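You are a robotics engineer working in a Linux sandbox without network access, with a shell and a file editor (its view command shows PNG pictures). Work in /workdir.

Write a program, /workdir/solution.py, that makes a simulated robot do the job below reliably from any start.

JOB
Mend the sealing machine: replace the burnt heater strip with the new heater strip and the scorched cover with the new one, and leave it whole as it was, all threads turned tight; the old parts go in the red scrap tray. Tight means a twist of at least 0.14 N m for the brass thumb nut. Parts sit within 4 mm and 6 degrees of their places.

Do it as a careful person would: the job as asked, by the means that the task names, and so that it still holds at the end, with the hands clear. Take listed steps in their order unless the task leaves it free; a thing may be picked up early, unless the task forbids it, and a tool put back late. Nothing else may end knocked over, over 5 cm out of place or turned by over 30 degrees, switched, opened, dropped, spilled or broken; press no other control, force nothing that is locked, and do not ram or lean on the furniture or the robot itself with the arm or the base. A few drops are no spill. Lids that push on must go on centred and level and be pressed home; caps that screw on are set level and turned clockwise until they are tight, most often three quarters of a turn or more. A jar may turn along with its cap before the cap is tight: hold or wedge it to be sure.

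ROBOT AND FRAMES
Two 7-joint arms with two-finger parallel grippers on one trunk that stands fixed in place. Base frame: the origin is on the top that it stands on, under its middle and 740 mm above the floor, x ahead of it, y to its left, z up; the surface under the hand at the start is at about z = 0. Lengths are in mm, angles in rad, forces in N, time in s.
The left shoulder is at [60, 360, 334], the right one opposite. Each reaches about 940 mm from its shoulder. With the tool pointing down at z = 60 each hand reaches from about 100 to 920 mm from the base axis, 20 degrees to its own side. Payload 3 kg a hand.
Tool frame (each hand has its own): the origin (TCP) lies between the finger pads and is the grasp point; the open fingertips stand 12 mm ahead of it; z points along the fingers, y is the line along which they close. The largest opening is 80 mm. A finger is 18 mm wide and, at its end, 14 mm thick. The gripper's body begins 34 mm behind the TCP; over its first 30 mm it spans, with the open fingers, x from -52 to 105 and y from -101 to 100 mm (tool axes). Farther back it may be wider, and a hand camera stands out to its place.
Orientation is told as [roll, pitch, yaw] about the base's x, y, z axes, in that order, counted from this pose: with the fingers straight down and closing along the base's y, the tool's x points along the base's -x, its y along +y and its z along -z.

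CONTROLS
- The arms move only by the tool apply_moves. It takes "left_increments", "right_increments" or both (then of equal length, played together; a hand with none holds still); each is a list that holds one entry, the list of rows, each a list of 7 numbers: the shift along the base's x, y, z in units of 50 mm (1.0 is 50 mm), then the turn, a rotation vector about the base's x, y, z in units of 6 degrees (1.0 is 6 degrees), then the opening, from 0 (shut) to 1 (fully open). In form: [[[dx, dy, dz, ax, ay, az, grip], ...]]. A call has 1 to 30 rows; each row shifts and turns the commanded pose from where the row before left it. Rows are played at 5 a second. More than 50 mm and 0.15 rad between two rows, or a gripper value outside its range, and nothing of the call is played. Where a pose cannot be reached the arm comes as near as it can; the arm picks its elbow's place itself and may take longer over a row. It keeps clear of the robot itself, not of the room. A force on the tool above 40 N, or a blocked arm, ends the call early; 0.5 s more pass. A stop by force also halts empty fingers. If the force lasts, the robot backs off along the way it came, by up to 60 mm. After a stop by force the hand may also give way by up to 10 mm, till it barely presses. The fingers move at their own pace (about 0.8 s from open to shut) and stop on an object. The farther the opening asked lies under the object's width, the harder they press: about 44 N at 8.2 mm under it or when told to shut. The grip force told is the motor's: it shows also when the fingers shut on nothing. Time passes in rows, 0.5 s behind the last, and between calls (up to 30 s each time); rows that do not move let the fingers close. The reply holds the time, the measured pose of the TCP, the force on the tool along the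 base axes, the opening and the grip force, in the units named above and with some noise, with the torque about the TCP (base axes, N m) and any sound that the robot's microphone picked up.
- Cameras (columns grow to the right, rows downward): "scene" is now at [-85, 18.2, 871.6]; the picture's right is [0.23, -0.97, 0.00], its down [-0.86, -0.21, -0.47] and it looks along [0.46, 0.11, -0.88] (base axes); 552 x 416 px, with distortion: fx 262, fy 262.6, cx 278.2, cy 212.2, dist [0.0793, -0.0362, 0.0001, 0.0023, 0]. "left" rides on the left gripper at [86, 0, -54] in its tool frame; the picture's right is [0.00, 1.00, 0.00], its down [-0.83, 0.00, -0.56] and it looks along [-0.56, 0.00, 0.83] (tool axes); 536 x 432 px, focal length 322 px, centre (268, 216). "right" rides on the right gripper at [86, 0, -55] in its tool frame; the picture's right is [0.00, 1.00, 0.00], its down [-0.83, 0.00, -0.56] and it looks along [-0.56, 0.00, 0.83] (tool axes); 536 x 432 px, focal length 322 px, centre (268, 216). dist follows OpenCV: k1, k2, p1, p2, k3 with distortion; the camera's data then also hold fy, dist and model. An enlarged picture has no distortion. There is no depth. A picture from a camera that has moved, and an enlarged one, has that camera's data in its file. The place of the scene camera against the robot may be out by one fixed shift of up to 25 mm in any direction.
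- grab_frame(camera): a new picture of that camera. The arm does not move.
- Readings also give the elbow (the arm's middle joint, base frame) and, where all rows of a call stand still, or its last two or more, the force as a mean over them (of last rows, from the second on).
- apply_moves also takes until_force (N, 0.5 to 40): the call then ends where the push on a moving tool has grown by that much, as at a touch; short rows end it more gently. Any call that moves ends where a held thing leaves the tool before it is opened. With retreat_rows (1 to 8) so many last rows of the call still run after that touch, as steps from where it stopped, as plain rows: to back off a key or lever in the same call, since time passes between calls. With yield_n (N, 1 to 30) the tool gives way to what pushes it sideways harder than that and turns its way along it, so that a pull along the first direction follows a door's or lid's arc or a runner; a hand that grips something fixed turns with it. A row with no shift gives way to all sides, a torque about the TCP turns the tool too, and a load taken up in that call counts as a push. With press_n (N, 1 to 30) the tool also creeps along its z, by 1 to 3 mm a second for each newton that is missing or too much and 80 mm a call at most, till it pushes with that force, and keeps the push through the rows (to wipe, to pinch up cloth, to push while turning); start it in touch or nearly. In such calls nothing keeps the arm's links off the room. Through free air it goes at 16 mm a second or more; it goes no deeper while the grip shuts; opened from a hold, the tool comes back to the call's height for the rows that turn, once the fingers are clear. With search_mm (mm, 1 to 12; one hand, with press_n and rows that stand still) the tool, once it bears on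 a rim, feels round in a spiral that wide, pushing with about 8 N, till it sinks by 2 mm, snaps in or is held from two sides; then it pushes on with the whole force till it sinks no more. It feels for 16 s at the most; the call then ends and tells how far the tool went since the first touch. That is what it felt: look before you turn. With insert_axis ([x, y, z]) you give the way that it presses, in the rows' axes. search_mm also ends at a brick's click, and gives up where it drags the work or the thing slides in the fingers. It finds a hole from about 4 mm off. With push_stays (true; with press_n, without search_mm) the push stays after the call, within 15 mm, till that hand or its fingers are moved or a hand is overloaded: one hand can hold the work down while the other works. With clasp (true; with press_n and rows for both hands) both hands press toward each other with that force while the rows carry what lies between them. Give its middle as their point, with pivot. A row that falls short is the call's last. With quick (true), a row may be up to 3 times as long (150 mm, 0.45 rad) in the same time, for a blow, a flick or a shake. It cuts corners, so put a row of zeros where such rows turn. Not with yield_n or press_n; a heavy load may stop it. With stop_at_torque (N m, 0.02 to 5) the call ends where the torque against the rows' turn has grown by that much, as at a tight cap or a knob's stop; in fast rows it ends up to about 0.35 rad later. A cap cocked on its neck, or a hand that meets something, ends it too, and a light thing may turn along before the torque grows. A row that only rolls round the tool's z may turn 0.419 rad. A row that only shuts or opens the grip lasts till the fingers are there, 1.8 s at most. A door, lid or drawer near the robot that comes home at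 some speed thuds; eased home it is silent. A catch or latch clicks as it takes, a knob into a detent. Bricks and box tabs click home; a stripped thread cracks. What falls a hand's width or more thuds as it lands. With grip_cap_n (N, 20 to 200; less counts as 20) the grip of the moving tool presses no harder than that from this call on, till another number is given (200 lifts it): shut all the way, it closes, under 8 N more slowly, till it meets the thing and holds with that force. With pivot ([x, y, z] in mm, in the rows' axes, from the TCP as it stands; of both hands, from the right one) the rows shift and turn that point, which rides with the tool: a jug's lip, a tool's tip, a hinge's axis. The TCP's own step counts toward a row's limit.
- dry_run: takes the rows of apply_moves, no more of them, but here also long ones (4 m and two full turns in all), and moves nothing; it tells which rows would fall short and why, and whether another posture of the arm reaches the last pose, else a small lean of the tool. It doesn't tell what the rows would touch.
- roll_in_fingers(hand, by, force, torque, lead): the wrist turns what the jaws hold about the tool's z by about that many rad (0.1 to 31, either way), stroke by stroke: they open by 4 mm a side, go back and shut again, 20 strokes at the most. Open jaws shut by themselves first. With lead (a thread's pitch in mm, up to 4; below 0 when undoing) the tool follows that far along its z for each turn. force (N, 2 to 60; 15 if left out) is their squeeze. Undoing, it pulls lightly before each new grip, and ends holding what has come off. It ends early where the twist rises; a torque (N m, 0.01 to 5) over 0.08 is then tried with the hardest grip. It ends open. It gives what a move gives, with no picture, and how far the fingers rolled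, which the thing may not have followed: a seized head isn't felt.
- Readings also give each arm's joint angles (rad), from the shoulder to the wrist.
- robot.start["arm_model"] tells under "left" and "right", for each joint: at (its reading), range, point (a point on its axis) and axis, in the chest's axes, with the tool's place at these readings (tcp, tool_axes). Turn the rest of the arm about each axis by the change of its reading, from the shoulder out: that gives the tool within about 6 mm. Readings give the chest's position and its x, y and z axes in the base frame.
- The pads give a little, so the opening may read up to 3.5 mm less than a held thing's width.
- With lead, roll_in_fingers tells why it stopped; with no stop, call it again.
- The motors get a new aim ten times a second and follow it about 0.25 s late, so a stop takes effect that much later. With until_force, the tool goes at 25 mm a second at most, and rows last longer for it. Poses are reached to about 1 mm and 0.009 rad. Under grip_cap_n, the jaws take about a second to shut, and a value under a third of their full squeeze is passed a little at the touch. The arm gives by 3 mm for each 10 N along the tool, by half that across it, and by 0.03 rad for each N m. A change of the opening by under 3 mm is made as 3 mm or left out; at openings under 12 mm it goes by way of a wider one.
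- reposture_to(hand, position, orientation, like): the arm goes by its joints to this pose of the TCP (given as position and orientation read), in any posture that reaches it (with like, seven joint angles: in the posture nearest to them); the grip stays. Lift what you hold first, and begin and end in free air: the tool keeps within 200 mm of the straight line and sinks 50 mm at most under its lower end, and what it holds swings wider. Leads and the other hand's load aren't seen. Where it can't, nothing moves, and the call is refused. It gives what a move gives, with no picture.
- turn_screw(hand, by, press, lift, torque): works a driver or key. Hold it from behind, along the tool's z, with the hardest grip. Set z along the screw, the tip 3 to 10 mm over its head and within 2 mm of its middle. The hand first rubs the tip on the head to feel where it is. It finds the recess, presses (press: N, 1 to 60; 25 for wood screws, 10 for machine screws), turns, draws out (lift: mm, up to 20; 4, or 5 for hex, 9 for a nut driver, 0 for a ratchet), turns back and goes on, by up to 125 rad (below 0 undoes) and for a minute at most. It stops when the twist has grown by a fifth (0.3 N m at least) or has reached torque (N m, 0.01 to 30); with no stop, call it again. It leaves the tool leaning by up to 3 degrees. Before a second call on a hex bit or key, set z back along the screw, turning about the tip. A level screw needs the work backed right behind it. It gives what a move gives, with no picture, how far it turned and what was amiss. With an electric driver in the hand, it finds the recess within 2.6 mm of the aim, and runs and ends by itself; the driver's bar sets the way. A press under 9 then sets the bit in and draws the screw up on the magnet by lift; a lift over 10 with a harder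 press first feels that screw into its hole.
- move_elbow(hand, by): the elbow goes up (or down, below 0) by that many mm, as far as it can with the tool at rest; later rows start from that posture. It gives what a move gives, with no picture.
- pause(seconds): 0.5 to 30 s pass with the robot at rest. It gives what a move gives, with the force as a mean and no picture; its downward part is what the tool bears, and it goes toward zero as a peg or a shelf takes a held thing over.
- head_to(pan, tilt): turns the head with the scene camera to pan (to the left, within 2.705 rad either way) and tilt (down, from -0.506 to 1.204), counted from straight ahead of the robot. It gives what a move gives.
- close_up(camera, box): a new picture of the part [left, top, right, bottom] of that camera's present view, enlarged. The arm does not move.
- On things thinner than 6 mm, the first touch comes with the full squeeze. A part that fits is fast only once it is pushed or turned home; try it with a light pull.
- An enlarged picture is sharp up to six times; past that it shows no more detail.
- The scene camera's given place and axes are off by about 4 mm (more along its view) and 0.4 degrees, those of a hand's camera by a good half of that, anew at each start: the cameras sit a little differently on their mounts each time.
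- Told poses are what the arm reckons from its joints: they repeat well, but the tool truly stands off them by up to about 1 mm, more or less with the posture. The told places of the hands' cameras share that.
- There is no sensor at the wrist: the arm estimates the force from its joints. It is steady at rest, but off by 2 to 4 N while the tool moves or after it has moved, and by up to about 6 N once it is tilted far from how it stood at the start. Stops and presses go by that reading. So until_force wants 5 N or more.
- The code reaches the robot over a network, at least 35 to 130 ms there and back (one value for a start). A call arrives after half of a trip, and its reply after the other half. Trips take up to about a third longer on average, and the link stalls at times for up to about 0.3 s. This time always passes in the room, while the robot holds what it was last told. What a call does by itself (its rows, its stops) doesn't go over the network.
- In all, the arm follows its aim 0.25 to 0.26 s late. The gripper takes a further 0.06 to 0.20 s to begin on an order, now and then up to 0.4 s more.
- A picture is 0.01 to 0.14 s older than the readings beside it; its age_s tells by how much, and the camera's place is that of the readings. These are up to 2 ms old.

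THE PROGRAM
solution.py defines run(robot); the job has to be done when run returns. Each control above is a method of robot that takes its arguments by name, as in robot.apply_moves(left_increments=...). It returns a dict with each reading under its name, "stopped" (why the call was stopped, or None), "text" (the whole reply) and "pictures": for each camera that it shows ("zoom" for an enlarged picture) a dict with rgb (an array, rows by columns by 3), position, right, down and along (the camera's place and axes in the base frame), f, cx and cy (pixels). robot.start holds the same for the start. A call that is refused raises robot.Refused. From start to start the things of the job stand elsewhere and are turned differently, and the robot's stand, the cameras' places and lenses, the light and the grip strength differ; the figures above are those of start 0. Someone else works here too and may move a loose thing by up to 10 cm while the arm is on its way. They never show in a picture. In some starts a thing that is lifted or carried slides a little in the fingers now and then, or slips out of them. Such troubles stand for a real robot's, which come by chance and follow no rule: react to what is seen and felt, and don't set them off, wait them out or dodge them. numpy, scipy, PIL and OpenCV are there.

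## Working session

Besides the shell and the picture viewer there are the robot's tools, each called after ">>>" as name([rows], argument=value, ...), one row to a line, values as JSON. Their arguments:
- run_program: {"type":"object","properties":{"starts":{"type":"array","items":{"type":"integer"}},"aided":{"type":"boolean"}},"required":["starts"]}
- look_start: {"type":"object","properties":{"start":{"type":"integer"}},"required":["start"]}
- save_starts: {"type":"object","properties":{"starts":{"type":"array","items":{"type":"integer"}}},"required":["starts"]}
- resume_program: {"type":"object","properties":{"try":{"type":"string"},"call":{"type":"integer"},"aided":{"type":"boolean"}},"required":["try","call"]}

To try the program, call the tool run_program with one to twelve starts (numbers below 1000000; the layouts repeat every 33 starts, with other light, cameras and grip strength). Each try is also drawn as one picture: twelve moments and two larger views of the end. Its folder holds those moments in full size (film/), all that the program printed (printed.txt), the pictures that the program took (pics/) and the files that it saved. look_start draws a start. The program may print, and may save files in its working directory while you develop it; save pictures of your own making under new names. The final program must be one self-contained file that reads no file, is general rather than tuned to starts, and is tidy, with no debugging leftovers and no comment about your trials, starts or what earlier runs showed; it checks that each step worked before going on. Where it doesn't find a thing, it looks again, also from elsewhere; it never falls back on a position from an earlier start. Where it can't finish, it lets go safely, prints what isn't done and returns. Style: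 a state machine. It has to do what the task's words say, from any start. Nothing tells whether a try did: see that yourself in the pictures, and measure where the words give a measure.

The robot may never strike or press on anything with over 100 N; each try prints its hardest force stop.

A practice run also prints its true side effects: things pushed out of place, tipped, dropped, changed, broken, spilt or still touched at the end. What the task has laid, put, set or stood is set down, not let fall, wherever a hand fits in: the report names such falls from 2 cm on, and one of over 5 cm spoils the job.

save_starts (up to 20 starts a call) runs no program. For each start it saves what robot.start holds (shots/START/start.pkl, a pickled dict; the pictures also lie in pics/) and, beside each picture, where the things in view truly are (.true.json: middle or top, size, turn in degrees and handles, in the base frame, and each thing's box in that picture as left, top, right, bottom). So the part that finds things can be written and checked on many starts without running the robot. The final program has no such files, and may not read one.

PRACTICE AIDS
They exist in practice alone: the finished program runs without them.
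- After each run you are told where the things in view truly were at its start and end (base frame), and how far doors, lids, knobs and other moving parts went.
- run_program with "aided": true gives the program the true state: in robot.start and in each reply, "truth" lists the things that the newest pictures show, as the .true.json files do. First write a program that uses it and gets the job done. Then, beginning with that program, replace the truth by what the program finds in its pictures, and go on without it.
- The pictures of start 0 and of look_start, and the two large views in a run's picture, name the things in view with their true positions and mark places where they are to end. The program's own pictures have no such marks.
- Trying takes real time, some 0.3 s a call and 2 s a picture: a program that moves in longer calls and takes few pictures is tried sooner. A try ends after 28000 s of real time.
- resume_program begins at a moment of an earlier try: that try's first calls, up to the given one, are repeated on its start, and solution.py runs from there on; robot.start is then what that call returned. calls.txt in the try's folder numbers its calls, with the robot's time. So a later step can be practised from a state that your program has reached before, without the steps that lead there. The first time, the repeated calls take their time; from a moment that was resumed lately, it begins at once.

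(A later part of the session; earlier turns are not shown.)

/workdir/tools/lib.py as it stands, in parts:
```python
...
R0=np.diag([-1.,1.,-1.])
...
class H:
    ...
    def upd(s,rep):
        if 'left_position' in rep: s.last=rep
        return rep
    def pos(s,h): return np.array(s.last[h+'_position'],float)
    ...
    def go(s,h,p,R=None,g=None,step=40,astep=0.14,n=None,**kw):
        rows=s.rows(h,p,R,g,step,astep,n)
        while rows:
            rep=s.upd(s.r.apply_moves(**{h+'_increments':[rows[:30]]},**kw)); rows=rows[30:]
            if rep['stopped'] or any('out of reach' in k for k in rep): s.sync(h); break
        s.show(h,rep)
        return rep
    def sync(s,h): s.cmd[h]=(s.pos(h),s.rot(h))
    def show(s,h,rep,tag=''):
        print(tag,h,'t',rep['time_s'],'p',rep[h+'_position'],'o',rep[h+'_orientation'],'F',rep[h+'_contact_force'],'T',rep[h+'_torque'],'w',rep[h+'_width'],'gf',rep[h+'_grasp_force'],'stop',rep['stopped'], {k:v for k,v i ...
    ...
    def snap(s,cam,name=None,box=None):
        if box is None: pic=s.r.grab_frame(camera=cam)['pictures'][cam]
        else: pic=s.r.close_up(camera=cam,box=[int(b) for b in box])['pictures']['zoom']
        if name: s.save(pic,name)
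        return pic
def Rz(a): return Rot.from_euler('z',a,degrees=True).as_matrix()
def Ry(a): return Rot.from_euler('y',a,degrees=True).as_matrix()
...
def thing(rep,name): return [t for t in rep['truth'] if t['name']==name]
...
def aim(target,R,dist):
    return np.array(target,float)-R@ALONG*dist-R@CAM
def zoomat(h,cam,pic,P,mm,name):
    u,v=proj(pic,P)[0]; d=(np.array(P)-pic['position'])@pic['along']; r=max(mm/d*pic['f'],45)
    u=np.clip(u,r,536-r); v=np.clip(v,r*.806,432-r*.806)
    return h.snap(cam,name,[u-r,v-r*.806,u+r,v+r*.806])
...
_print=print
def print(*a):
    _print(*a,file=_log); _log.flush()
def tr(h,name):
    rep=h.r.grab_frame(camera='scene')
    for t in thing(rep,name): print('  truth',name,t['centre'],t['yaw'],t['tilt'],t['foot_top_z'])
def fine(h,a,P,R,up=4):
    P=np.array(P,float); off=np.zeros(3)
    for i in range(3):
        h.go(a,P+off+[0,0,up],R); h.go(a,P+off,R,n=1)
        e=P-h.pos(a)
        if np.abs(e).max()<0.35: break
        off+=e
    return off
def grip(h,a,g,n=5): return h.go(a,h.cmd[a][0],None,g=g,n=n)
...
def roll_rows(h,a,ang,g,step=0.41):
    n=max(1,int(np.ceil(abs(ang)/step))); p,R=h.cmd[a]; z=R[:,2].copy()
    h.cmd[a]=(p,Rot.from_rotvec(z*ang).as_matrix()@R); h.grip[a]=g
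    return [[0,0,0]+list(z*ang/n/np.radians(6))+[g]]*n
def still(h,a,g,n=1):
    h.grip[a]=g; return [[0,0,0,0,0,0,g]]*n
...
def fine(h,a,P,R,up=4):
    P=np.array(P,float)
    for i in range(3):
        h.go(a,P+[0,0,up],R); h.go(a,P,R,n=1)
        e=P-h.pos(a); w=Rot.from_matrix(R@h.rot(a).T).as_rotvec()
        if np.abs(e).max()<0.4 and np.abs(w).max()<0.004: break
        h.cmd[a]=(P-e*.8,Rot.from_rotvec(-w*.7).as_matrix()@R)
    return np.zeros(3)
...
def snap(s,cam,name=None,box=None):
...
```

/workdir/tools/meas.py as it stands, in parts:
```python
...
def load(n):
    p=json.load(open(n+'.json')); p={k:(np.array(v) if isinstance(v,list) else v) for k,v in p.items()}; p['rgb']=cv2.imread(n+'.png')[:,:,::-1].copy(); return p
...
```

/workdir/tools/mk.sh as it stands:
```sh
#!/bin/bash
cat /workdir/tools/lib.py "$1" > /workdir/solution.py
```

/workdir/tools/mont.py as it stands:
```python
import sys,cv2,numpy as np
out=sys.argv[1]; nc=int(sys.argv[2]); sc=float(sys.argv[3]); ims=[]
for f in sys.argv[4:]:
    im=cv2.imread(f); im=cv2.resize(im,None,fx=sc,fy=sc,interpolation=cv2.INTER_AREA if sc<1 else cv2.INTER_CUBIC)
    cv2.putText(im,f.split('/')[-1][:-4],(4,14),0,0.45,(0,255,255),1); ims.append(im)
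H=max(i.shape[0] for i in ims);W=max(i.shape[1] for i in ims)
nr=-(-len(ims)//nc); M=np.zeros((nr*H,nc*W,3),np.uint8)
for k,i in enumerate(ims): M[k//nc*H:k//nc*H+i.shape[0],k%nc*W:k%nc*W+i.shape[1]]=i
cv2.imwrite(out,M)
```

```bash
cd /workdir; cat > tools/sh.py <<'E'
import sys,re
for i,l in enumerate(open(sys.argv[1]),1):
    if not(int(sys.argv[2])<=i<=int(sys.argv[3])): continue
    l=l.rstrip().replace('stop None {}','').replace('stop None','').replace(', ',',')
    l=re.sub(r"'left_mean force': \[[^\]]*\],?",'',l)
    l=re.sub(r"; the commanded pose[^{]*",' ',l).replace('(the readings are from after the stop)','').replace('the force on the tool','F')
    l=re.sub(r" o \[[^\]]*\]",'',l) if len(sys.argv)<5 else l
    print(i,l[:330])
E
python tools/sh.py runs/017_start0/log.txt 1 135 | grep -v -E "^[0-9]+  (left|right) .* gf 0\.[0-9] +$"
```

```text
1  left t 397.8 p [258.8,172.0,89.1] F [-1.7,-1.7,1.6] T [0.14,-0.23,0.13] w 13.0 gf 44.2 
2  left t 403.9 p [258.8,171.9,71.6] F [-1.3,-0.8,3.2] T [-0.12,-0.14,0.07] w 13.0 gf 44.3 stop stopped in row 27 (left hand): F changed by as much as was asked {}
3   truth new heater strip [260.0,143.0,65.0] -87.0 0 [62.0,67.0]
4  left t 405.1 p [258.9,171.9,71.6] F [-0.8,-1.0,2.2] T [0.01,-0.13,0.13] w 32.0 gf 0.2  {'right_mean force': [0.48,-1.23,-0.28]}
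6   truth new heater strip [260.0,143.0,65.0] -87.0 0 [62.0,67.0]
7   truth bar sealer [286.0,143.0,44.0] -87.0 0 [0.0,88.0]
10 left q [-1.374,-0.808,0.848,2.34,0.585,1.435,-0.798] [83.0,161.0,592.1]
13 right q [-1.042,-0.314,2.279,2.402,0.447,0.578,-1.738] [39.0,-200.0,618.0]
14 q1 0 [-0.   -0.5  -0.24  2.38 -0.12  1.25 -0.17] [-0.007,-0.494,-0.23,2.377,-0.11,1.25,-0.175] [-19.0,378.1,650.0]
15     [201,284] [-20,-20]
16     [245,286] [-20,-20]
17     [200,219] [-20,-20]
18     [190,290] [-20,-20]
19     [260,290] [-20,-20]
20 q1 0.4 [ 0.4  -0.58 -0.56  2.37 -0.31  1.29  0.  ] [0.365,-0.569,-0.534,2.368,-0.295,1.29,-0.012] [-27.9,439.1,638.0]
21     [201,284] [-20,-20]
22     [245,286] [60,70]
23     [200,219] [60,60]
24     [190,290] [-20,-20]
25     [260,290] [120,110]
26 q1 0.7 [ 0.7  -0.72 -0.78  2.35 -0.49  1.38  0.17] [0.648,-0.691,-0.742,2.354,-0.461,1.36,0.138] [-30.0,498.2,616.0]
27     [201,284] [-20,-20]
28     [245,286] [60,70]
29     [200,219] [60,60]
30     [190,290] [-20,-20]
31     [260,290] [120,110]
32 q1 1.0 [ 1.   -0.97 -0.93  2.32 -0.72  1.55  0.37] [0.986,-0.96,-0.92,2.325,-0.716,1.539,0.368] [-12.0,588.0,556.0]
33     [201,284] [40,40]
34     [245,286] [60,70]
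35     [200,219] [60,60]
36     [190,290] [-10,-10]
37     [260,290] [120,110]
46  right t 435.4 p [319.6,20.0,67.2] F [-0.3,0.3,0.1] T [0.03,-0.11,0.11] w 19.8 gf 22.8  {'right_mean force': [-0.36,0.38,0.11]}
47  right t 436.4 p [320.7,19.4,110.0] F [-1.4,1.9,-0.9] T [-0.3,-0.2,-0.04] w 19.8 gf 22.2 
48  right t 437.4 p [268.0,31.4,114.6] F [-0.5,1.2,-2.4] T [-0.02,-0.14,0.17] w 19.8 gf 22.6 
49  right t 440.8 p [267.7,32.5,114.7] F [-0.2,0.6,-2.9] T [-0.06,-0.05,0.1] w 19.8 gf 23.0 
50  right t 441.6 p [267.8,14.6,114.6] F [-0.8,0.4,-1.0] T [-0.05,0.03,0.03] w 19.8 gf 22.4 
51  right t 442.3 p [268.2,14.6,104.0] F [-0.9,-0.7,-1.3] T [0.11,-0.1,0.34] w 19.8 gf 22.3 
52  right t 443.1 p [268.0,14.4,99.5] F [-0.4,0.1,-2.3] T [-0.02,-0.04,0.17] w 19.8 gf 22.4 
53  right t 443.8 p [268.4,13.5,103.8] F [-2.1,-1.4,-1.6] T [0.12,-0.19,-0.01] w 19.8 gf 22.3 
54  right t 444.6 p [268.2,13.7,100.0] F [-1.7,-1.1,-1.9] T [0.15,-0.14,0.18] w 19.8 gf 22.2 
55  right t 445.4 p [267.7,14.7,104.2] F [-2.0,0.1,-2.5] T [0.01,-0.15,0.0] w 19.8 gf 22.8 
56  right t 446.1 p [268.2,14.5,100.2] F [-1.0,1.2,-2.0] T [-0.09,-0.09,0.2] w 19.8 gf 22.5 
57  right t 450.7 p [268.1,14.0,86.7] F [-1.1,0.6,0.0] T [-0.13,-0.12,0.14] w 19.8 gf 22.4 stop stopped in row 20 (right hand): F changed by as much as was asked {}
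58   truth brass thumb nut [317.0,66.0,59.0] 27.0 0 [52.0,66.0]
59   truth brass thumb nut [268.0,14.0,79.0] -177.0 0 [72.0,86.0]
61   truth brass thumb nut [317.0,66.0,59.0] 27.0 0 [52.0,66.0]
62   truth brass thumb nut [268.0,14.0,79.0] -177.0 0 [72.0,86.0]
63  right t 456.2 p [267.7,13.7,86.6] F [-4.9,-3.9,-0.2] T [-0.05,-0.28,0.07] w 19.8 gf 26.0  {'right_mean force': [-4.95,-3.63,-0.24]}
64   truth brass thumb nut [317.0,66.0,59.0] 27.0 0 [52.0,66.0]
65   truth brass thumb nut [268.0,14.0,78.0] 8.0 0 [71.0,85.0]
67  right t 462.9 p [268.5,14.3,86.1] F [1.4,-1.8,-0.5] T [-0.21,0.13,0.06] w 19.8 gf 23.5  {'right_mean force': [1.15,-1.4,-0.39]}
68   truth brass thumb nut [317.0,66.0,59.0] 27.0 0 [52.0,66.0]
69   truth brass thumb nut [268.0,14.0,78.0] -173.0 0 [71.0,85.0]
71  right t 469.2 p [268.3,14.1,85.5] F [-0.7,-1.9,-1.2] T [-0.1,-0.21,0.16] w 19.8 gf 22.1  {'right_mean force': [-0.77,-1.86,-1.1]}
72   truth brass thumb nut [317.0,66.0,59.0] 27.0 0 [52.0,66.0]
73   truth brass thumb nut [268.0,14.0,78.0] 7.0 0 [71.0,85.0]
75  right t 475.2 p [268.3,14.0,85.7] F [0.1,-1.0,-1.9] T [0.05,-0.02,0.22] w 19.8 gf 23.3  {'right_mean force': [-0.21,-1.15,-1.67]}
76   truth brass thumb nut [317.0,66.0,59.0] 27.0 0 [52.0,66.0]
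77   truth brass thumb nut [268.0,14.0,77.0] -173.0 0 [70.0,84.0]
79  right t 481.2 p [268.1,13.9,85.5] F [0.3,-4.5,-0.3] T [0.09,0.06,0.06] w 19.8 gf 23.4  {'right_mean force': [-0.14,-4.34,-0.17]}
80   truth brass thumb nut [317.0,66.0,59.0] 27.0 0 [52.0,66.0]
81   truth brass thumb nut [268.0,14.0,77.0] 8.0 0 [70.0,84.0]
83  right t 487.2 p [267.9,13.9,85.1] F [-2.9,-3.5,0.8] T [-0.11,-0.08,0.16] w 19.8 gf 22.8  {'right_mean force': [-3.03,-3.37,0.77]}
84   truth brass thumb nut [317.0,66.0,59.0] 27.0 0 [52.0,66.0]
85   truth brass thumb nut [268.0,14.0,76.0] -174.0 0 [69.0,83.0]
87  right t 494.2 p [267.5,14.0,84.3] F [-2.5,-3.3,1.8] T [-0.17,0.06,0.21] w 19.8 gf 22.3  {'right_mean force': [-2.44,-3.64,1.85]}
88   truth brass thumb nut [317.0,66.0,59.0] 27.0 0 [52.0,66.0]
89   truth brass thumb nut [268.0,14.0,76.0] 6.0 0 [69.0,83.0]
91  right t 500.8 p [267.3,13.9,83.9] F [-4.2,-2.9,-0.2] T [-0.15,0.05,0.2] w 19.8 gf 26.1  {'right_mean force': [-4.38,-3.17,-0.23]}
92   truth brass thumb nut [317.0,66.0,59.0] 27.0 0 [52.0,66.0]
93   truth brass thumb nut [268.0,14.0,76.0] -173.0 0 [69.0,83.0]
95  right t 507.8 p [267.7,13.8,83.6] F [-2.1,-5.4,0.4] T [0.01,0.05,0.15] w 19.8 gf 26.7  {'right_mean force': [-2.28,-5.22,0.77]}
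96   truth brass thumb nut [317.0,66.0,59.0] 27.0 0 [52.0,66.0]
97   truth brass thumb nut [268.0,14.0,75.0] 7.0 0 [68.0,82.0]
99  right t 514.6 p [267.4,13.8,83.0] F [-3.2,-4.9,-2.3] T [0.04,0.03,0.06] w 19.8 gf 25.6  {'right_mean force': [-3.1,-5.02,-2.35]}
100   truth brass thumb nut [317.0,66.0,59.0] 27.0 0 [52.0,66.0]
101   truth brass thumb nut [268.0,14.0,75.0] -173.0 0 [68.0,82.0]
103  right t 521.0 p [267.4,14.0,82.3] F [-1.4,-4.9,-0.7] T [0.07,0.07,0.2] w 19.8 gf 23.0  {'right_mean force': [-1.62,-4.49,-0.59]}
104   truth brass thumb nut [316.0,66.0,59.0] 26.0 0 [52.0,66.0]
105   truth brass thumb nut [268.0,14.0,74.0] 8.0 0 [67.0,81.0]
107  right t 527.4 p [267.2,13.8,82.7] F [-4.3,-4.1,-0.2] T [-0.21,-0.11,0.16] w 19.8 gf 23.1  {'right_mean force': [-4.12,-3.64,-0.63]}
108   truth brass thumb nut [316.0,66.0,59.0] 26.0 0 [52.0,66.0]
109   truth brass thumb nut [268.0,14.0,74.0] -174.0 0 [67.0,81.0]
111  right t 532.3 p [268.3,13.7,82.4] F [-0.2,-0.1,-1.3] T [-0.03,-0.16,0.23] w 20.9 gf 27.8 stop stopped in row 4 (right hand): the torque grew by the amount asked {}
112   truth brass thumb nut [316.0,66.0,59.0] 26.0 0 [52.0,66.0]
113   truth brass thumb nut [268.0,14.0,74.0] 157.0 0 [67.0,81.0]
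114  right t 533.9 p [268.3,13.7,82.4] F [1.5,1.7,-1.3] T [-0.27,-0.08,0.17] w 20.9 gf 27.1  {'right_mean force': [0.52,0.65,-1.13]}
115  right t 535.1 p [268.3,13.7,82.4] F [-1.2,0.3,-1.2] T [-0.1,-0.08,0.08] w 28.8 gf 0.0  {'right_mean force': [-0.79,0.41,-1.35]}
117  right t 538.6 p [267.6,14.2,82.4] F [-1.4,2.4,-1.2] T [-0.24,-0.13,0.02] w 28.8 gf 0.1  {'right_mean force': [-1.24,2.3,-1.01]}
118 RIF 0.2
119  right t 551.8 p [267.6,14.5,82.2] F [-3.3,0.5,-0.8] T [0.03,-0.31,0.29] w 33.8 gf 0.1 stop the twist at the wrist rose to the torque asked for {'right_mean force': [-3.29,0.28,-0.86],'fingers rolled': 0.384,'strokes': 2}
120   truth brass thumb nut [316.0,66.0,59.0] 26.0 0 [52.0,66.0]
121   truth brass thumb nut [268.0,14.0,74.0] 153.0 0 [67.0,81.0]
122   truth bar sealer [285.0,143.0,44.0] -87.0 0 [0.0,88.0]
123 RIF 0.3
124  right t 563.9 p [267.7,14.9,81.9] F [-0.6,0.9,-0.8] T [-0.07,-0.09,0.12] w 32.0 gf 0.1 stop the twist at the wrist rose to the torque asked for {'right_mean force': [-0.65,1.0,-0.93],'fingers rolled': 0.035,'strokes': 2}
125   truth brass thumb nut [316.0,66.0,59.0] 26.0 0 [52.0,66.0]
126   truth brass thumb nut [268.0,14.0,74.0] 150.0 0 [67.0,81.0]
127   truth bar sealer [285.0,143.0,44.0] -87.0 0 [0.0,88.0]
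135  right t 574.9 p [317.0,65.9,67.0] F [-0.8,0.6,-0.5] T [0.06,-0.17,0.17] w 19.8 gf 22.1  {'right_mean force': [-0.55,0.3,-0.62]}
```

```bash
cd /workdir; python tools/sh.py runs/017_start0/log.txt 135 400 | grep -v -E "^[0-9]+  (left|right) .* gf [0-9.]+ +$" | grep -v "268.0,14.0" | awk '/RIF/{f=1} f||NR<8||/stop/' | cut -c1-260
```

```text
135  right t 574.9 p [317.0,65.9,67.0] F [-0.8,0.6,-0.5] T [0.06,-0.17,0.17] w 19.8 gf 22.1  {'right_mean force': [-0.55,0.3,-0.62]}
144  right t 590.7 p [252.6,270.0,86.7] F [-1.8,-0.2,-2.9] T [0.06,-0.03,0.32] w 19.8 gf 22.1 stop stopped in row 20 (right hand): F changed by as much as was asked {}
145   truth brass thumb nut [253.0,270.0,79.0] 178.0 0 [72.0,86.0]
147   truth brass thumb nut [253.0,270.0,79.0] 178.0 0 [72.0,86.0]
148  right t 596.6 p [253.0,269.3,86.8] F [-3.4,-3.4,0.3] T [-0.11,-0.14,0.12] w 19.8 gf 22.5  {'right_mean force': [-3.47,-3.22,0.25]}
149   truth brass thumb nut [253.0,270.0,78.0] 1.0 0 [71.0,85.0]
152  right t 603.8 p [253.0,269.3,85.6] F [-1.0,0.7,0.4] T [0.09,-0.08,0.17] w 19.8 gf 23.2  {'right_mean force': [-1.11,-0.07,0.23]}
196  right t 674.1 p [253.1,269.8,81.8] F [2.0,-0.1,-0.1] T [-0.18,0.19,0.47] w 20.9 gf 27.5 stop stopped in row 4 (right hand): the torque grew by the amount asked {}
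202 RIF 0.3
203  right t 713.6 p [253.2,269.7,81.7] F [-0.2,-0.2,-2.2] T [0.03,0.0,0.07] w 33.8 gf 0.1  {'right_mean force': [-0.1,-0.11,-2.09],'fingers rolled': 2.007,'strokes': 3}
204   truth brass thumb nut [253.0,270.0,74.0] 150.0 0 [67.0,81.0]
205   truth bar sealer [286.0,143.0,44.0] -87.0 0 [0.0,88.0]
206 RIF 0.5
207  right t 731.0 p [253.9,269.5,82.0] F [-0.6,-0.1,0.3] T [0.02,-0.08,0.09] w 32.0 gf 0.0  {'right_mean force': [-0.44,0.16,-0.07],'fingers rolled': 2.007,'strokes': 3}
208   truth brass thumb nut [253.0,270.0,74.0] 144.0 0 [67.0,81.0]
209   truth bar sealer [286.0,143.0,44.0] -87.0 0 [0.0,88.0]
210 RIF 0.8
211  right t 748.6 p [253.1,269.1,82.1] F [-3.4,-0.5,-1.4] T [0.01,-0.29,0.13] w 31.7 gf 0.0  {'right_mean force': [-2.71,-0.74,-1.3],'fingers rolled': 2.007,'strokes': 3}
212   truth brass thumb nut [253.0,270.0,74.0] 143.0 0 [67.0,81.0]
213   truth bar sealer [286.0,143.0,44.0] -87.0 0 [0.0,88.0]
214 RIF 1.2
215  right t 764.8 p [252.7,268.6,82.1] F [-1.0,-1.2,0.0] T [0.31,-0.12,0.08] w 33.1 gf 0.1  {'right_mean force': [-1.21,-1.17,0.0],'fingers rolled': 2.007,'strokes': 2}
216   truth brass thumb nut [253.0,270.0,74.0] 143.0 0 [67.0,81.0]
217   truth bar sealer [285.0,143.0,44.0] -87.0 0 [0.0,88.0]
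218 RIF 2.0
219  right t 790.5 p [252.5,269.8,81.9] F [-2.5,0.4,-2.5] T [0.06,-0.33,0.14] w 33.5 gf 0.0  {'right_mean force': [-1.94,-0.05,-1.69],'fingers rolled': 2.007,'strokes': 2}
220   truth brass thumb nut [252.0,269.0,74.0] 142.0 0 [67.0,81.0]
221   truth bar sealer [285.0,143.0,44.0] -87.0 0 [0.0,88.0]
234  left t 809.5 p [258.2,510.1,23.9] F [-1.9,-2.4,4.0] T [0.09,-0.56,0.12] w 20.5 gf 44.1  {'right_mean force': [1.39,-1.79,-1.26]}
245   truth new cover [261.0,143.0,86.0] -86.0 1 [76.0,96.0]
246  left t 829.4 p [260.7,141.7,69.5] F [-1.7,-0.1,2.7] T [-0.08,-0.09,0.22] w 20.5 gf 44.4 stop stopped in row 10 (left hand): F changed by as much as was asked {}
247   truth new cover [261.0,142.0,61.0] -86.0 0 [52.0,70.0]
248  left t 830.7 p [260.7,141.8,69.5] F [-1.6,-0.7,1.3] T [0.0,-0.01,0.16] w 40.3 gf 0.1  {'right_mean force': [0.52,-2.17,0.61]}
250   truth new cover [261.0,142.0,61.0] -86.0 0 [52.0,70.0]
258  right t 842.2 p [467.5,-369.1,19.6] F [-0.3,0.7,0.3] T [0.01,0.0,0.32] w 63.7 gf 0.1 stop stopped in row 1 (right hand): F passed its limit at 42 N  {}
260  right t 843.9 p [467.3,-370.5,19.9] F [-0.2,-0.1,-1.7] T [-0.01,-0.09,0.14] w 27.4 gf 0.1 stop stopped in row 1 (right hand): F passed its limit at 40 N  {'right_mean force': [-0.02,-0.95,20.19]}
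270   truth clip frame [532.0,-384.0,12.0] -177.0 0 [0.0,24.0]
271  right t 859.6 p [260.2,143.3,81.7] F [1.2,-0.2,0.2] T [0.08,0.08,0.28] w 0.0 gf 31.3 stop stopped in row 14 (right hand): F changed by as much as was asked {}
272   truth clip frame [532.0,-384.0,12.0] -177.0 0 [0.0,24.0]
274  right t 862.1 p [260.2,143.3,81.7] F [1.1,-0.8,2.3] T [0.08,0.09,0.27] w 0.0 gf 30.5  {'right_mean force': [1.02,-0.77,2.35]}
275   truth clip frame [532.0,-384.0,12.0] -177.0 0 [0.0,24.0]
277  right t 864.4 p [260.2,143.4,81.6] F [0.3,-0.1,7.0] T [0.06,0.09,0.27] w 0.0 gf 30.6  {'right_mean force': [0.38,-0.13,6.82]}
278   truth clip frame [532.0,-384.0,12.0] -177.0 0 [0.0,24.0]
280  right t 866.8 p [260.3,143.4,81.6] F [0.2,-0.9,9.3] T [0.05,0.09,0.28] w 0.0 gf 31.1  {'right_mean force': [0.21,-0.99,9.45]}
281   truth clip frame [532.0,-384.0,12.0] -177.0 0 [0.0,24.0]
283  right t 869.2 p [260.3,143.6,81.5] F [1.8,-1.6,14.2] T [0.03,0.08,0.3] w 0.0 gf 30.8  {'right_mean force': [1.78,-1.96,14.26]}
284   truth clip frame [532.0,-384.0,12.0] -177.0 0 [0.0,24.0]
286  right t 871.5 p [260.3,143.8,81.3] F [-0.2,-3.6,17.3] T [0.02,0.09,0.27] w 0.0 gf 30.6  {'right_mean force': [-0.33,-3.58,17.35]}
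287   truth clip frame [532.0,-384.0,12.0] -177.0 0 [0.0,24.0]
289  right t 873.9 p [260.2,144.2,81.3] F [1.3,-4.2,22.0] T [-0.01,0.07,0.27] w 0.0 gf 31.0  {'right_mean force': [1.33,-4.58,22.2]}
290   truth clip frame [532.0,-384.0,12.0] -177.0 0 [0.0,24.0]
292  right t 876.3 p [260.3,144.3,81.2] F [0.5,-3.1,24.4] T [-0.02,0.07,0.25] w 0.0 gf 30.8  {'right_mean force': [0.44,-3.16,24.42]}
293   truth clip frame [532.0,-384.0,12.0] -177.0 0 [0.0,24.0]
295  right t 878.6 p [260.3,144.3,81.2] F [0.2,-4.2,27.1] T [-0.03,0.06,0.24] w 0.0 gf 30.9  {'right_mean force': [0.22,-4.24,27.13]}
296   truth clip frame [532.0,-384.0,12.0] -177.0 0 [0.0,24.0]
297  right t 880.8 p [260.3,144.2,81.4] F [-1.1,-0.7,0.1] T [0.06,-0.21,0.16] w 63.7 gf 0.0  {'right_mean force': [-0.92,-0.69,0.31]}
299   truth clip frame [532.0,-384.0,12.0] -177.0 0 [0.0,24.0]
300   truth bar sealer [285.0,143.0,44.0] -87.0 0 [0.0,88.0]
```

```bash
cd /workdir; R=runs/017_start0; python tools/mont.py pics/m.png 4 0.75 $R/s1.png $R/q0.png $R/qh0.png $R/nhz0.png $R/k0.png $R/k1.png $R/k3.png $R/k4.png $R/g0.png $R/g1.png $R/g2.png $R/nd1.png
```

```text
(no output)
```

View /workdir/pics/m.png

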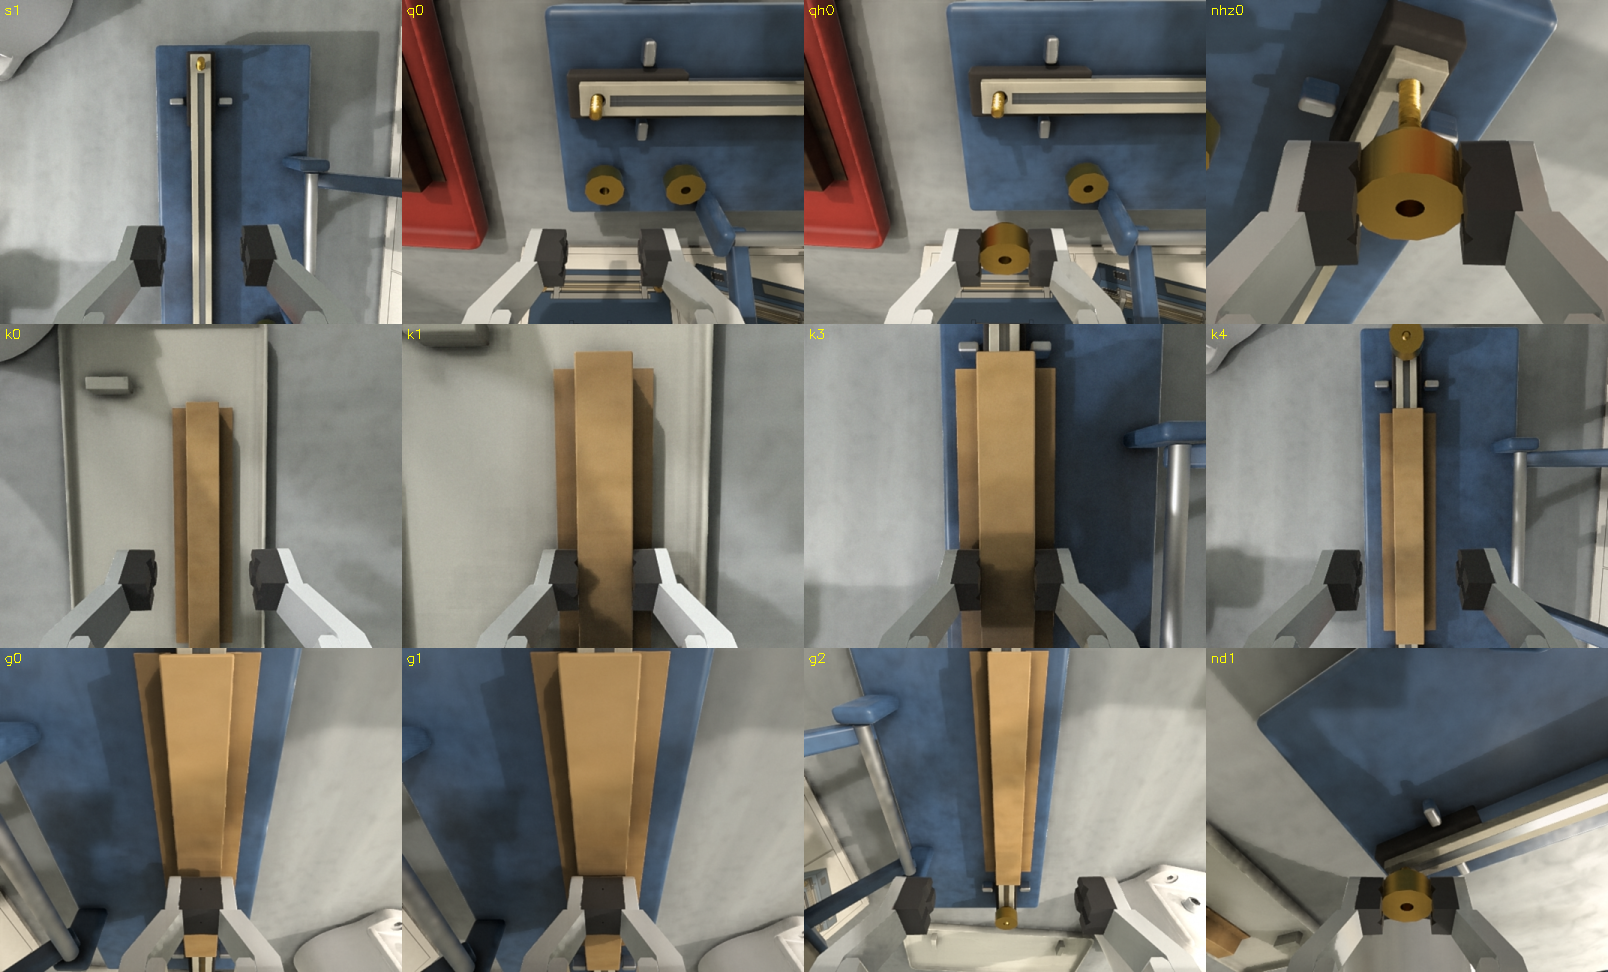

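```bash
cd /workdir; python - <<'E'
import json
for n in('s1','q0','nd1','k0','k3','k4','g0'):
    for t in json.load(open(f'runs/017_start0/{n}.true')):
        if t['name']=='clip frame': print(n,t['centre'],t['yaw'])
E
python tools/sh.py runs/017_start0/log.txt 249 262|cut -c1-150;python tools/sh.py runs/017_start0/log.txt 190 201|cut -c1-150; grep -n -E " (52[789]|53[0-3]|83[0-9])\.[0-9] s" runs/017_start0/calls.txt
```

```text
s1 [466.0, -370.0, 12.0] -180.0
q0 [466.0, -370.0, 12.0] -180.0
nd1 [466.0, -370.0, 12.0] -180.0
k0 [466.0, -370.0, 12.0] -180.0
k3 [466.0, -370.0, 12.0] -180.0
k4 [466.0, -370.0, 12.0] -180.0
g0 [532.0, -384.0, 12.0] -177.0
249  left t 831.6 p [260.3,142.4,149.9] F [-1.2,-1.9,0.9] T [0.12,-0.1,0.02] w 40.3 gf 0.0 
250   truth new cover [261.0,142.0,61.0] -86.0 0 [52.0,70.0]
251  left t 833.7 p [339.3,330.6,330.4] F [-2.3,-2.6,1.1] T [0.1,-0.4,-0.02] w 40.3 gf 0.2 
252  left t 835.7 p [449.5,470.9,400.2] F [-2.1,-2.7,0.3] T [0.36,-0.29,0.08] w 40.3 gf 0.1 
253  right t 837.8 p [465.6,-368.7,98.9] F [-1.3,0.2,1.0] T [0.06,-0.12,0.22] w 63.7 gf 0.0 
254  right t 839.0 p [467.8,-368.9,19.7] F [1.9,-2.0,12.1] T [-0.45,0.02,0.34] w 63.7 gf 0.8 
255  right t 839.8 p [467.7,-368.7,19.2] F [0.4,-1.0,21.7] T [-0.83,0.02,0.35] w 63.7 gf 0.8 
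256  right t 840.5 p [467.6,-369.0,19.7] F [1.5,1.9,25.1] T [-0.86,0.07,0.23] w 63.4 gf 0.0 
257  right t 841.3 p [467.6,-368.9,19.2] F [-0.7,2.7,37.2] T [-1.26,0.07,0.27] w 63.4 gf 0.1 
258  right t 842.2 p [467.5,-369.1,19.6] F [-0.3,0.7,0.3] T [0.01,0.0,0.32] w 63.7 gf 0.1 stop stopped in row 1 (right hand): F passed its limit at 42
259  right t 842.9 p [467.5,-369.4,19.7] F [0.8,2.1,19.0] T [-0.73,0.04,0.15] w 63.4 gf 0.0 
260  right t 843.9 p [467.3,-370.5,19.9] F [-0.2,-0.1,-1.7] T [-0.01,-0.09,0.14] w 27.4 gf 0.1 stop stopped in row 1 (right hand): F passed its limit 
261  right t 845.1 p [466.6,-369.3,110.0] F [-1.8,0.6,-0.9] T [0.01,-0.13,0.07] w 0.0 gf 30.7 
262  right t 848.0 p [261.5,-119.3,109.8] F [-0.5,0.2,0.7] T [0.02,-0.29,0.27] w 0.0 gf 30.7 
190   truth brass thumb nut [268.0,14.0,74.0] 150.0 0 [67.0,81.0]
191  right t 665.6 p [253.6,270.1,83.7] F [-1.2,-0.2,-0.9] T [0.14,-0.06,0.26] w 28.8 gf 0.0 
192  right t 669.6 p [253.3,269.8,83.4] F [0.1,0.9,2.0] T [-0.16,0.01,0.13] w 19.8 gf 23.3  {'right_mean force': [0.46,1.44,-0.06]}
193   truth brass thumb nut [253.0,270.0,74.0] -177.0 0 [67.0,81.0]
194   truth brass thumb nut [268.0,14.0,74.0] 150.0 0 [67.0,81.0]
195  right t 672.4 p [253.0,269.6,81.9] F [-1.9,-0.1,-1.7] T [0.05,-0.2,0.07] w 28.8 gf 0.2 
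196  right t 674.1 p [253.1,269.8,81.8] F [2.0,-0.1,-0.1] T [-0.18,0.19,0.47] w 20.9 gf 27.5 stop stopped in row 4 (right hand): the torque grew by th
197   truth brass thumb nut [253.0,270.0,74.0] 154.0 0 [67.0,81.0]
198  right t 675.7 p [253.1,269.8,81.8] F [1.9,0.4,-0.1] T [-0.02,0.22,0.32] w 20.9 gf 26.4  {'right_mean force': [1.57,0.22,0.12]}
199  right t 676.9 p [253.1,269.8,81.8] F [1.6,1.0,-0.3] T [-0.1,0.2,0.23] w 28.8 gf 0.0  {'right_mean force': [1.6,0.99,-0.23]}
200  right t 678.8 p [253.3,269.6,81.8] F [-0.7,0.3,-1.4] T [-0.01,-0.03,0.18] w 28.8 gf 0.0 
201  right t 680.4 p [253.2,269.6,81.7] F [-0.8,0.3,-1.3] T [-0.01,-0.02,0.18] w 28.8 gf 0.0  {'right_mean force': [-0.74,0.37,-1.34]}
397:397 527.4 s apply_moves
398:398 527.4 s grab_frame
399:399 530.6 s apply_moves
400:400 532.3 s apply_moves
401:401 532.4 s grab_frame
402:402 533.9 s pause
525:525 830.7 s apply_moves
526:526 831.6 s apply_moves
527:527 831.7 s grab_frame
528:528 831.7 s grab_frame
529:529 833.7 s apply_moves
530:530 835.7 s apply_moves
531:531 837.8 s apply_moves
532:532 839.0 s apply_moves
533:533 839.8 s apply_moves
```

```bash
cd /workdir; cat > tools/e15.py <<'E'
def run(robot):
    h=H(robot); a='right'; Z=lambda z:np.array([0,0,z])
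    def yaw():
        rep=robot.grab_frame(camera='scene'); return [t['yaw'] for t in thing(rep,'brass thumb nut') if t['centre'][1]<30]
    def q(rows,**kw):
        rep=h.upd(robot.apply_moves(right_increments=[rows],**kw))
        if rep['stopped']: h.sync(a)
        _print(round(np.degrees(rep['right_orientation'][2]),1),'nut',yaw(),'Tz',rep['right_torque'][2],'w',rep['right_width'],'gf',rep['right_grasp_force'],(rep['stopped'] or '')[:60],rep.get('heard',''))
    q(still(h,a,0.36,3)); q(still(h,a,0.19,3))
    for i in range(15): q(roll_rows(h,a,np.radians(4),0.19)+still(h,a,0.19,2))
    q(still(h,a,0.36,3)); q(roll_rows(h,a,np.radians(-10),0.36)+roll_rows(h,a,np.radians(5),0.36)+still(h,a,0.36,2)); q(still(h,a,0,3))
    for i in range(10): q(roll_rows(h,a,np.radians(4),0)+still(h,a,0,2))
    q(still(h,a,0.36,3))
E
sh tools/mk.sh tools/e15.py
```

```text
(no output)
```

>>> resume_program(try="017_start0", call=399, aided=true)

```text
start 0: the program ran to its end; ended at 570 s after 62 calls; force stops 0; side effects: none; picture: runs/018_start0/film.png
truly, at the start (base frame, mm): bar sealer middle [286.0, 144.0, 44.0], turned -87.0 degrees; new heater strip middle [255.0, 448.0, 21.0], turned -3.0 degrees; new cover middle [258.0, 510.0, 15.0], turned -3.0 degrees; clip frame middle [261.0, 142.0, 66.0], turned -87.0 degrees; brass thumb nut middle [253.0, 270.0, 74.0], turned -87.0 degrees; brass thumb nut middle [268.0, 14.0, 74.0], turned -87.0 degrees; burnt heater strip middle [261.0, 142.0, 65.0], turned -87.0 degrees; scorched cover middle [261.0, 142.0, 61.0], turned -87.0 degrees; red scrap tray top [281.0, -158.0, 6.0], turned -92.0 degrees; sealer leaflet middle [543.0, 155.0, 133.0], turned -87.0 degrees; bar sealer arm middle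 [382.0, 149.0, 122.0], turned to 135.0 degrees (shut 0.0, open 135.0); spares tray middle [256.0, 484.0, 9.0], turned -93.0 degrees
truly, at the end (base frame, mm): bar sealer middle [285.0, 143.0, 44.0], turned -87.0 degrees; new heater strip middle [260.0, 143.0, 65.0], turned -87.0 degrees; new cover middle [258.0, 510.0, 15.0], turned -3.0 degrees; clip frame middle [466.0, -370.0, 12.0], turned -180.0 degrees; brass thumb nut middle [316.0, 66.0, 59.0], turned 26.0 degrees; brass thumb nut middle [268.0, 14.0, 74.0], turned 140.0 degrees; burnt heater strip middle [280.0, -183.0, 9.0], turned 178.0 degrees; scorched cover middle [281.0, -129.0, 15.0], turned 178.0 degrees; bar sealer arm middle [382.0, 149.0, 122.0], turned to 135.0 degrees (shut 0.0, open 135.0); red scrap tray middle [281.0, -158.0, 12.0], turned -92.0 degrees; sealer leaflet middle [543.0, 155.0, 133.0], turned -87.0 degrees; spares tray middle [256.0, 484.0, 9.0], turned -93.0 degrees
truly, parts that move: bar sealer arm turns from 0 (shut) to 135 (open) degrees: 135 at the start, 135 to 135 on the way, 135 at the end
-159.5 nut [] Tz 0.11 w 28.8 gf 0.1  
-159.4 nut [] Tz 0.16 w 20.5 gf 25.3  
-163.3 nut [] Tz 0.17 w 20.5 gf 25.8  
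-167.3 nut [] Tz 0.18 w 20.5 gf 25.7  
-171.4 nut [] Tz 0.16 w 20.5 gf 25.3  
-175.5 nut [] Tz 0.22 w 20.2 gf 25.0  
-179.2 nut [] Tz 0.3 w 20.2 gf 25.2  
176.7 nut [] Tz 0.4 w 20.2 gf 25.6  
172.9 nut [] Tz 0.25 w 20.9 gf 27.2  
168.8 nut [] Tz 0.2 w 20.9 gf 28.0  
164.8 nut [] Tz 0.25 w 21.2 gf 29.0  
160.6 nut [] Tz 0.25 w 21.2 gf 29.0  
156.7 nut [] Tz 0.21 w 21.2 gf 28.8  
152.6 nut [] Tz 0.12 w 21.2 gf 28.2  
148.5 nut [] Tz 0.05 w 20.9 gf 27.2  
144.4 nut [] Tz 0.17 w 20.5 gf 25.8  
140.2 nut [] Tz 0.12 w 20.2 gf 24.2  
140.6 nut [] Tz 0.21 w 29.2 gf 0.1  
145.5 nut [] Tz 0.22 w 29.2 gf 0.1  
145.4 nut [] Tz 0.13 w 20.2 gf 44.1  
141.4 nut [] Tz 0.12 w 19.8 gf 44.1  
137.7 nut [] Tz 0.23 w 19.4 gf 43.8  
134.1 nut [] Tz 0.43 w 19.8 gf 43.8  
130.1 nut [] Tz 0.43 w 19.8 gf 44.0  
126.1 nut [] Tz 0.38 w 19.8 gf 43.9  
122.2 nut [] Tz 0.56 w 19.8 gf 43.9  
118.1 nut [] Tz 0.56 w 19.8 gf 44.0  
114.3 nut [] Tz 0.57 w 19.8 gf 44.2  
110.1 nut [] Tz 0.54 w 20.2 gf 43.7  
106.3 nut [] Tz 0.3 w 20.5 gf 44.1  
106.5 nut [] Tz 0.12 w 28.4 gf 0.1
```

```bash
cd /workdir
cat > tools/e16.py <<'E'
def run(robot):
    h=H(robot); a='right'; Z=lambda z:np.array([0,0,z])
    N=[np.array([267.8,14.2,0]),np.array([253.0,269.7,0])]; C=(N[0]+N[1])/2; u=(N[1]-N[0])/np.linalg.norm(N[1]-N[0]); yaw=np.degrees(np.arctan2(u[1],u[0])); v=np.array([u[1],-u[0],0]); R=Rz(yaw)@R0
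    F=np.array([466,-370,0]); P0=h.pos(a)
    for s in np.linspace(.2,1,5):
        h.go(a,P0+(F+Z(100)-P0)*s,R0,g=0.8); tr(h,'clip frame')
    t=thing(robot.grab_frame(camera='right'),'clip frame')[0]; F=np.array(t['centre']); F[2]=0; Rf=Rz((t['yaw']+90)%180-90)@R0
    h.go(a,F+Z(100),Rf); fine(h,a,F+Z(13),Rf); grip(h,a,0,2); h.snap(a,'h0'); h.go(a,F+Z(110),Rf)
    h.go(a,[C[0],-120,110],R); h.go(a,C+Z(110),R); fine(h,a,C+Z(92),R); h.snap(a,'g0'); tr(h,'clip frame')
    h.go(a,h.cmd[a][0]-Z(28),step=0.7,until_force=6); tr(h,'clip frame'); h.snap(a,'g1')
    for i in range(8):
        h.go(a,h.cmd[a][0]-Z(1.5),n=3); rep=h.upd(robot.pause(seconds=.6)); h.show(a,rep); tr(h,'clip frame')
        if rep['right_contact_force'][2]>25: break
    h.snap(a,'g1b'); h.go(a,h.pos(a)); h.upd(robot.pause(seconds=.6)); h.go(a,h.pos(a)+Z(1.5)); h.show(a,h.upd(robot.pause(seconds=.6)))
    grip(h,a,0.8,2); h.go(a,h.cmd[a][0]+Z(80)); h.snap(a,'g2'); tr(h,'clip frame'); tr(h,'bar sealer'); tr(h,'new cover')
    Rv=Rz(yaw)@Ry(20)@R0
    h.go(a,aim(C-100*u+Z(62),Rv,170),Rv); p=h.snap(a,'g3'); zoomat(h,a,p,C-100*u+Z(62),45,'g3z')
    Rv=Rz(yaw+60)@Ry(-10)@R0
    h.go(a,aim(C-100*u+Z(62),Rv,170),Rv); p=h.snap(a,'g4'); zoomat(h,a,p,C-100*u+Z(62),45,'g4z')
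E
sh tools/mk.sh tools/e16.py
```

```text
(no output)
```

>>> resume_program(try="017_start0", call=530, aided=true)

```text
start 0: the program ran to its end; ended at 891 s after 72 calls; force stops 2, the hardest at 46 N; side effects: none; picture: runs/019_start0/film.png
truly, at the start (base frame, mm): bar sealer middle [286.0, 144.0, 44.0], turned -87.0 degrees; new heater strip middle [255.0, 448.0, 21.0], turned -3.0 degrees; new cover middle [258.0, 510.0, 15.0], turned -3.0 degrees; clip frame middle [261.0, 142.0, 66.0], turned -87.0 degrees; brass thumb nut middle [253.0, 270.0, 74.0], turned -87.0 degrees; brass thumb nut middle [268.0, 14.0, 74.0], turned -87.0 degrees; burnt heater strip middle [261.0, 142.0, 65.0], turned -87.0 degrees; scorched cover middle [261.0, 142.0, 61.0], turned -87.0 degrees; red scrap tray top [281.0, -158.0, 6.0], turned -92.0 degrees; sealer leaflet middle [543.0, 155.0, 133.0], turned -87.0 degrees; bar sealer arm middle [382.0, 149.0, 122.0], turned to 135.0 degrees (shut 0.0, open 135.0); spares tray middle [256.0, 484.0, 9.0], turned -93.0 degrees
truly, at the end (base frame, mm): bar sealer middle [285.0, 143.0, 44.0], turned -87.0 degrees; new heater strip middle [260.0, 142.0, 64.0], turned -87.0 degrees; new cover middle [261.0, 143.0, 61.0], turned -86.0 degrees; clip frame middle [549.0, -389.0, 12.0], turned 180.0 degrees; brass thumb nut middle [252.0, 269.0, 74.0], turned 142.0 degrees; brass thumb nut middle [268.0, 14.0, 74.0], turned 150.0 degrees; burnt heater strip middle [280.0, -183.0, 9.0], turned 178.0 degrees; scorched cover middle [281.0, -129.0, 15.0], turned 178.0 degrees; red scrap tray top [281.0, -158.0, 6.0], turned -92.0 degrees; bar sealer arm middle [382.0, 149.0, 122.0], turned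 to 135.0 degrees (shut 0.0, open 135.0); red scrap tray middle [281.0, -158.0, 12.0], turned -92.0 degrees; sealer leaflet middle [543.0, 155.0, 133.0], turned -87.0 degrees; spares tray middle [256.0, 484.0, 9.0], turned -93.0 degrees
truly, parts that move: bar sealer arm turns from 0 (shut) to 135 (open) degrees: 135 at the start, 135 to 135 on the way, 135 at the end
```

```bash
cd /workdir; python tools/sh.py runs/019_start0/log.txt 1 24|cut -c1-150; python - <<'E'
import json
for n in('h0',):
    for t in json.load(open(f'runs/019_start0/{n}.true')):
        if t['name']=='clip frame': print(n,t['centre'],t['yaw'])
E
```

```text
1  right t 837.1 p [413.6,-273.3,298.5] F [-0.7,1.3,-0.8] T [-0.12,0.02,0.27] w 63.7 gf 0.1 
2   truth clip frame [466.0,-370.0,12.0] -180.0 0 [0.0,24.0]
3  right t 838.2 p [426.4,-296.7,249.2] F [-0.1,-0.4,-0.5] T [0.02,-0.01,0.23] w 63.7 gf 0.1 
4   truth clip frame [466.0,-370.0,12.0] -180.0 0 [0.0,24.0]
5  right t 839.2 p [439.7,-321.3,199.6] F [-2.7,-0.8,0.0] T [0.1,-0.25,0.26] w 63.7 gf 0.0 
6   truth clip frame [466.0,-370.0,12.0] -180.0 0 [0.0,24.0]
7  right t 840.2 p [452.8,-345.0,149.2] F [-0.6,-0.8,0.4] T [0.07,0.07,0.18] w 63.7 gf 0.0 
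8   truth clip frame [466.0,-370.0,12.0] -180.0 0 [0.0,24.0]
9  right t 841.2 p [466.9,-370.1,100.0] F [-1.3,0.2,0.6] T [0.01,-0.03,0.22] w 63.7 gf 0.0 
10   truth clip frame [466.0,-370.0,12.0] -180.0 0 [0.0,24.0]
11  right t 842.1 p [466.6,-370.1,100.0] F [-1.4,-0.1,0.7] T [0.05,-0.07,0.23] w 63.7 gf 0.0  {'right_mean force': [-1.42,-0.12,0.58]}
12  right t 843.5 p [467.7,-370.3,20.3] F [1.5,-0.3,-2.8] T [0.04,-0.05,0.3] w 63.7 gf 0.1 stop stopped in row 3 (right hand): F passed its limit at 4
13  right t 844.3 p [467.7,-370.1,19.4] F [1.8,-1.6,17.3] T [-0.69,-0.1,0.22] w 63.7 gf 0.9 
14  right t 845.1 p [467.7,-370.0,19.4] F [4.2,-2.6,19.7] T [-0.83,-0.13,0.29] w 64.1 gf 1.6 
15  right t 845.8 p [467.7,-369.8,18.9] F [1.4,-2.4,31.0] T [-1.24,-0.1,0.27] w 64.1 gf 1.7 
16  right t 846.6 p [467.8,-370.1,19.6] F [4.5,-2.4,33.2] T [-1.23,-0.02,0.33] w 63.7 gf 1.0 
17  right t 847.5 p [467.7,-370.3,19.4] F [-1.0,0.2,4.7] T [-0.23,0.13,0.25] w 63.7 gf 0.5 stop stopped in row 1 (right hand): F passed its limit at 4
18  right t 849.0 p [468.2,-370.3,20.2] F [-0.2,-1.9,4.6] T [0.16,0.1,0.27] w 0.0 gf 34.6  {'right_mean force': [-0.25,-1.29,4.53]}
19  right t 850.2 p [466.0,-370.1,110.3] F [-1.3,-1.2,0.6] T [0.1,-0.14,0.05] w 0.0 gf 34.5 
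20  right t 853.2 p [260.8,-119.7,110.7] F [-0.8,-0.9,-1.6] T [0.19,-0.19,0.06] w 0.0 gf 34.1 
21  right t 855.2 p [260.3,141.6,110.5] F [-1.4,-3.1,-1.1] T [0.42,-0.15,0.25] w 0.0 gf 33.6 
22  right t 855.9 p [260.7,141.8,96.7] F [-0.7,-1.7,-0.3] T [0.33,-0.03,0.35] w 0.0 gf 33.6 
23  right t 856.7 p [260.5,141.9,92.9] F [-1.2,-1.2,-0.2] T [0.27,-0.06,0.27] w 0.0 gf 33.7 
24  right t 857.4 p [260.6,141.7,96.4] F [-0.4,-1.1,0.1] T [0.21,-0.03,0.07] w 0.0 gf 33.7 
h0 [549.0, -389.0, 12.0] 180.0
```

```bash
cd /workdir; python - <<'E'
s=open('tools/e16.py').read()
a=s.index("    for s in np.linspace"); b=s.index("    h.go(a,[C[0],-120,110],R)")
s=s[:a]+'''    Rf=R0
    for i in range(4):
        h.go(a,F+Z(100),Rf,g=0.8); h.go(a,F+Z(45),Rf); tr(h,'clip frame')
        t=thing(robot.grab_frame(camera='right'),'clip frame')[0]; G=np.array(t['centre']); G[2]=0; Rf=Rz((t['yaw']+90)%180-90)@R0
        if np.linalg.norm(G-F)>2: F=G; continue
        rep=h.go(a,F+Z(17),Rf,step=2,until_force=8); tr(h,'clip frame')
        if rep['stopped']: continue
        fine(h,a,F+Z(13),Rf); grip(h,a,0,2); break
    h.snap(a,'h0'); h.go(a,F+Z(110),Rf)
'''+s[b:]
open('tools/e16.py','w').write(s)
E
sh tools/mk.sh tools/e16.py
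```

```text
(no output)
```

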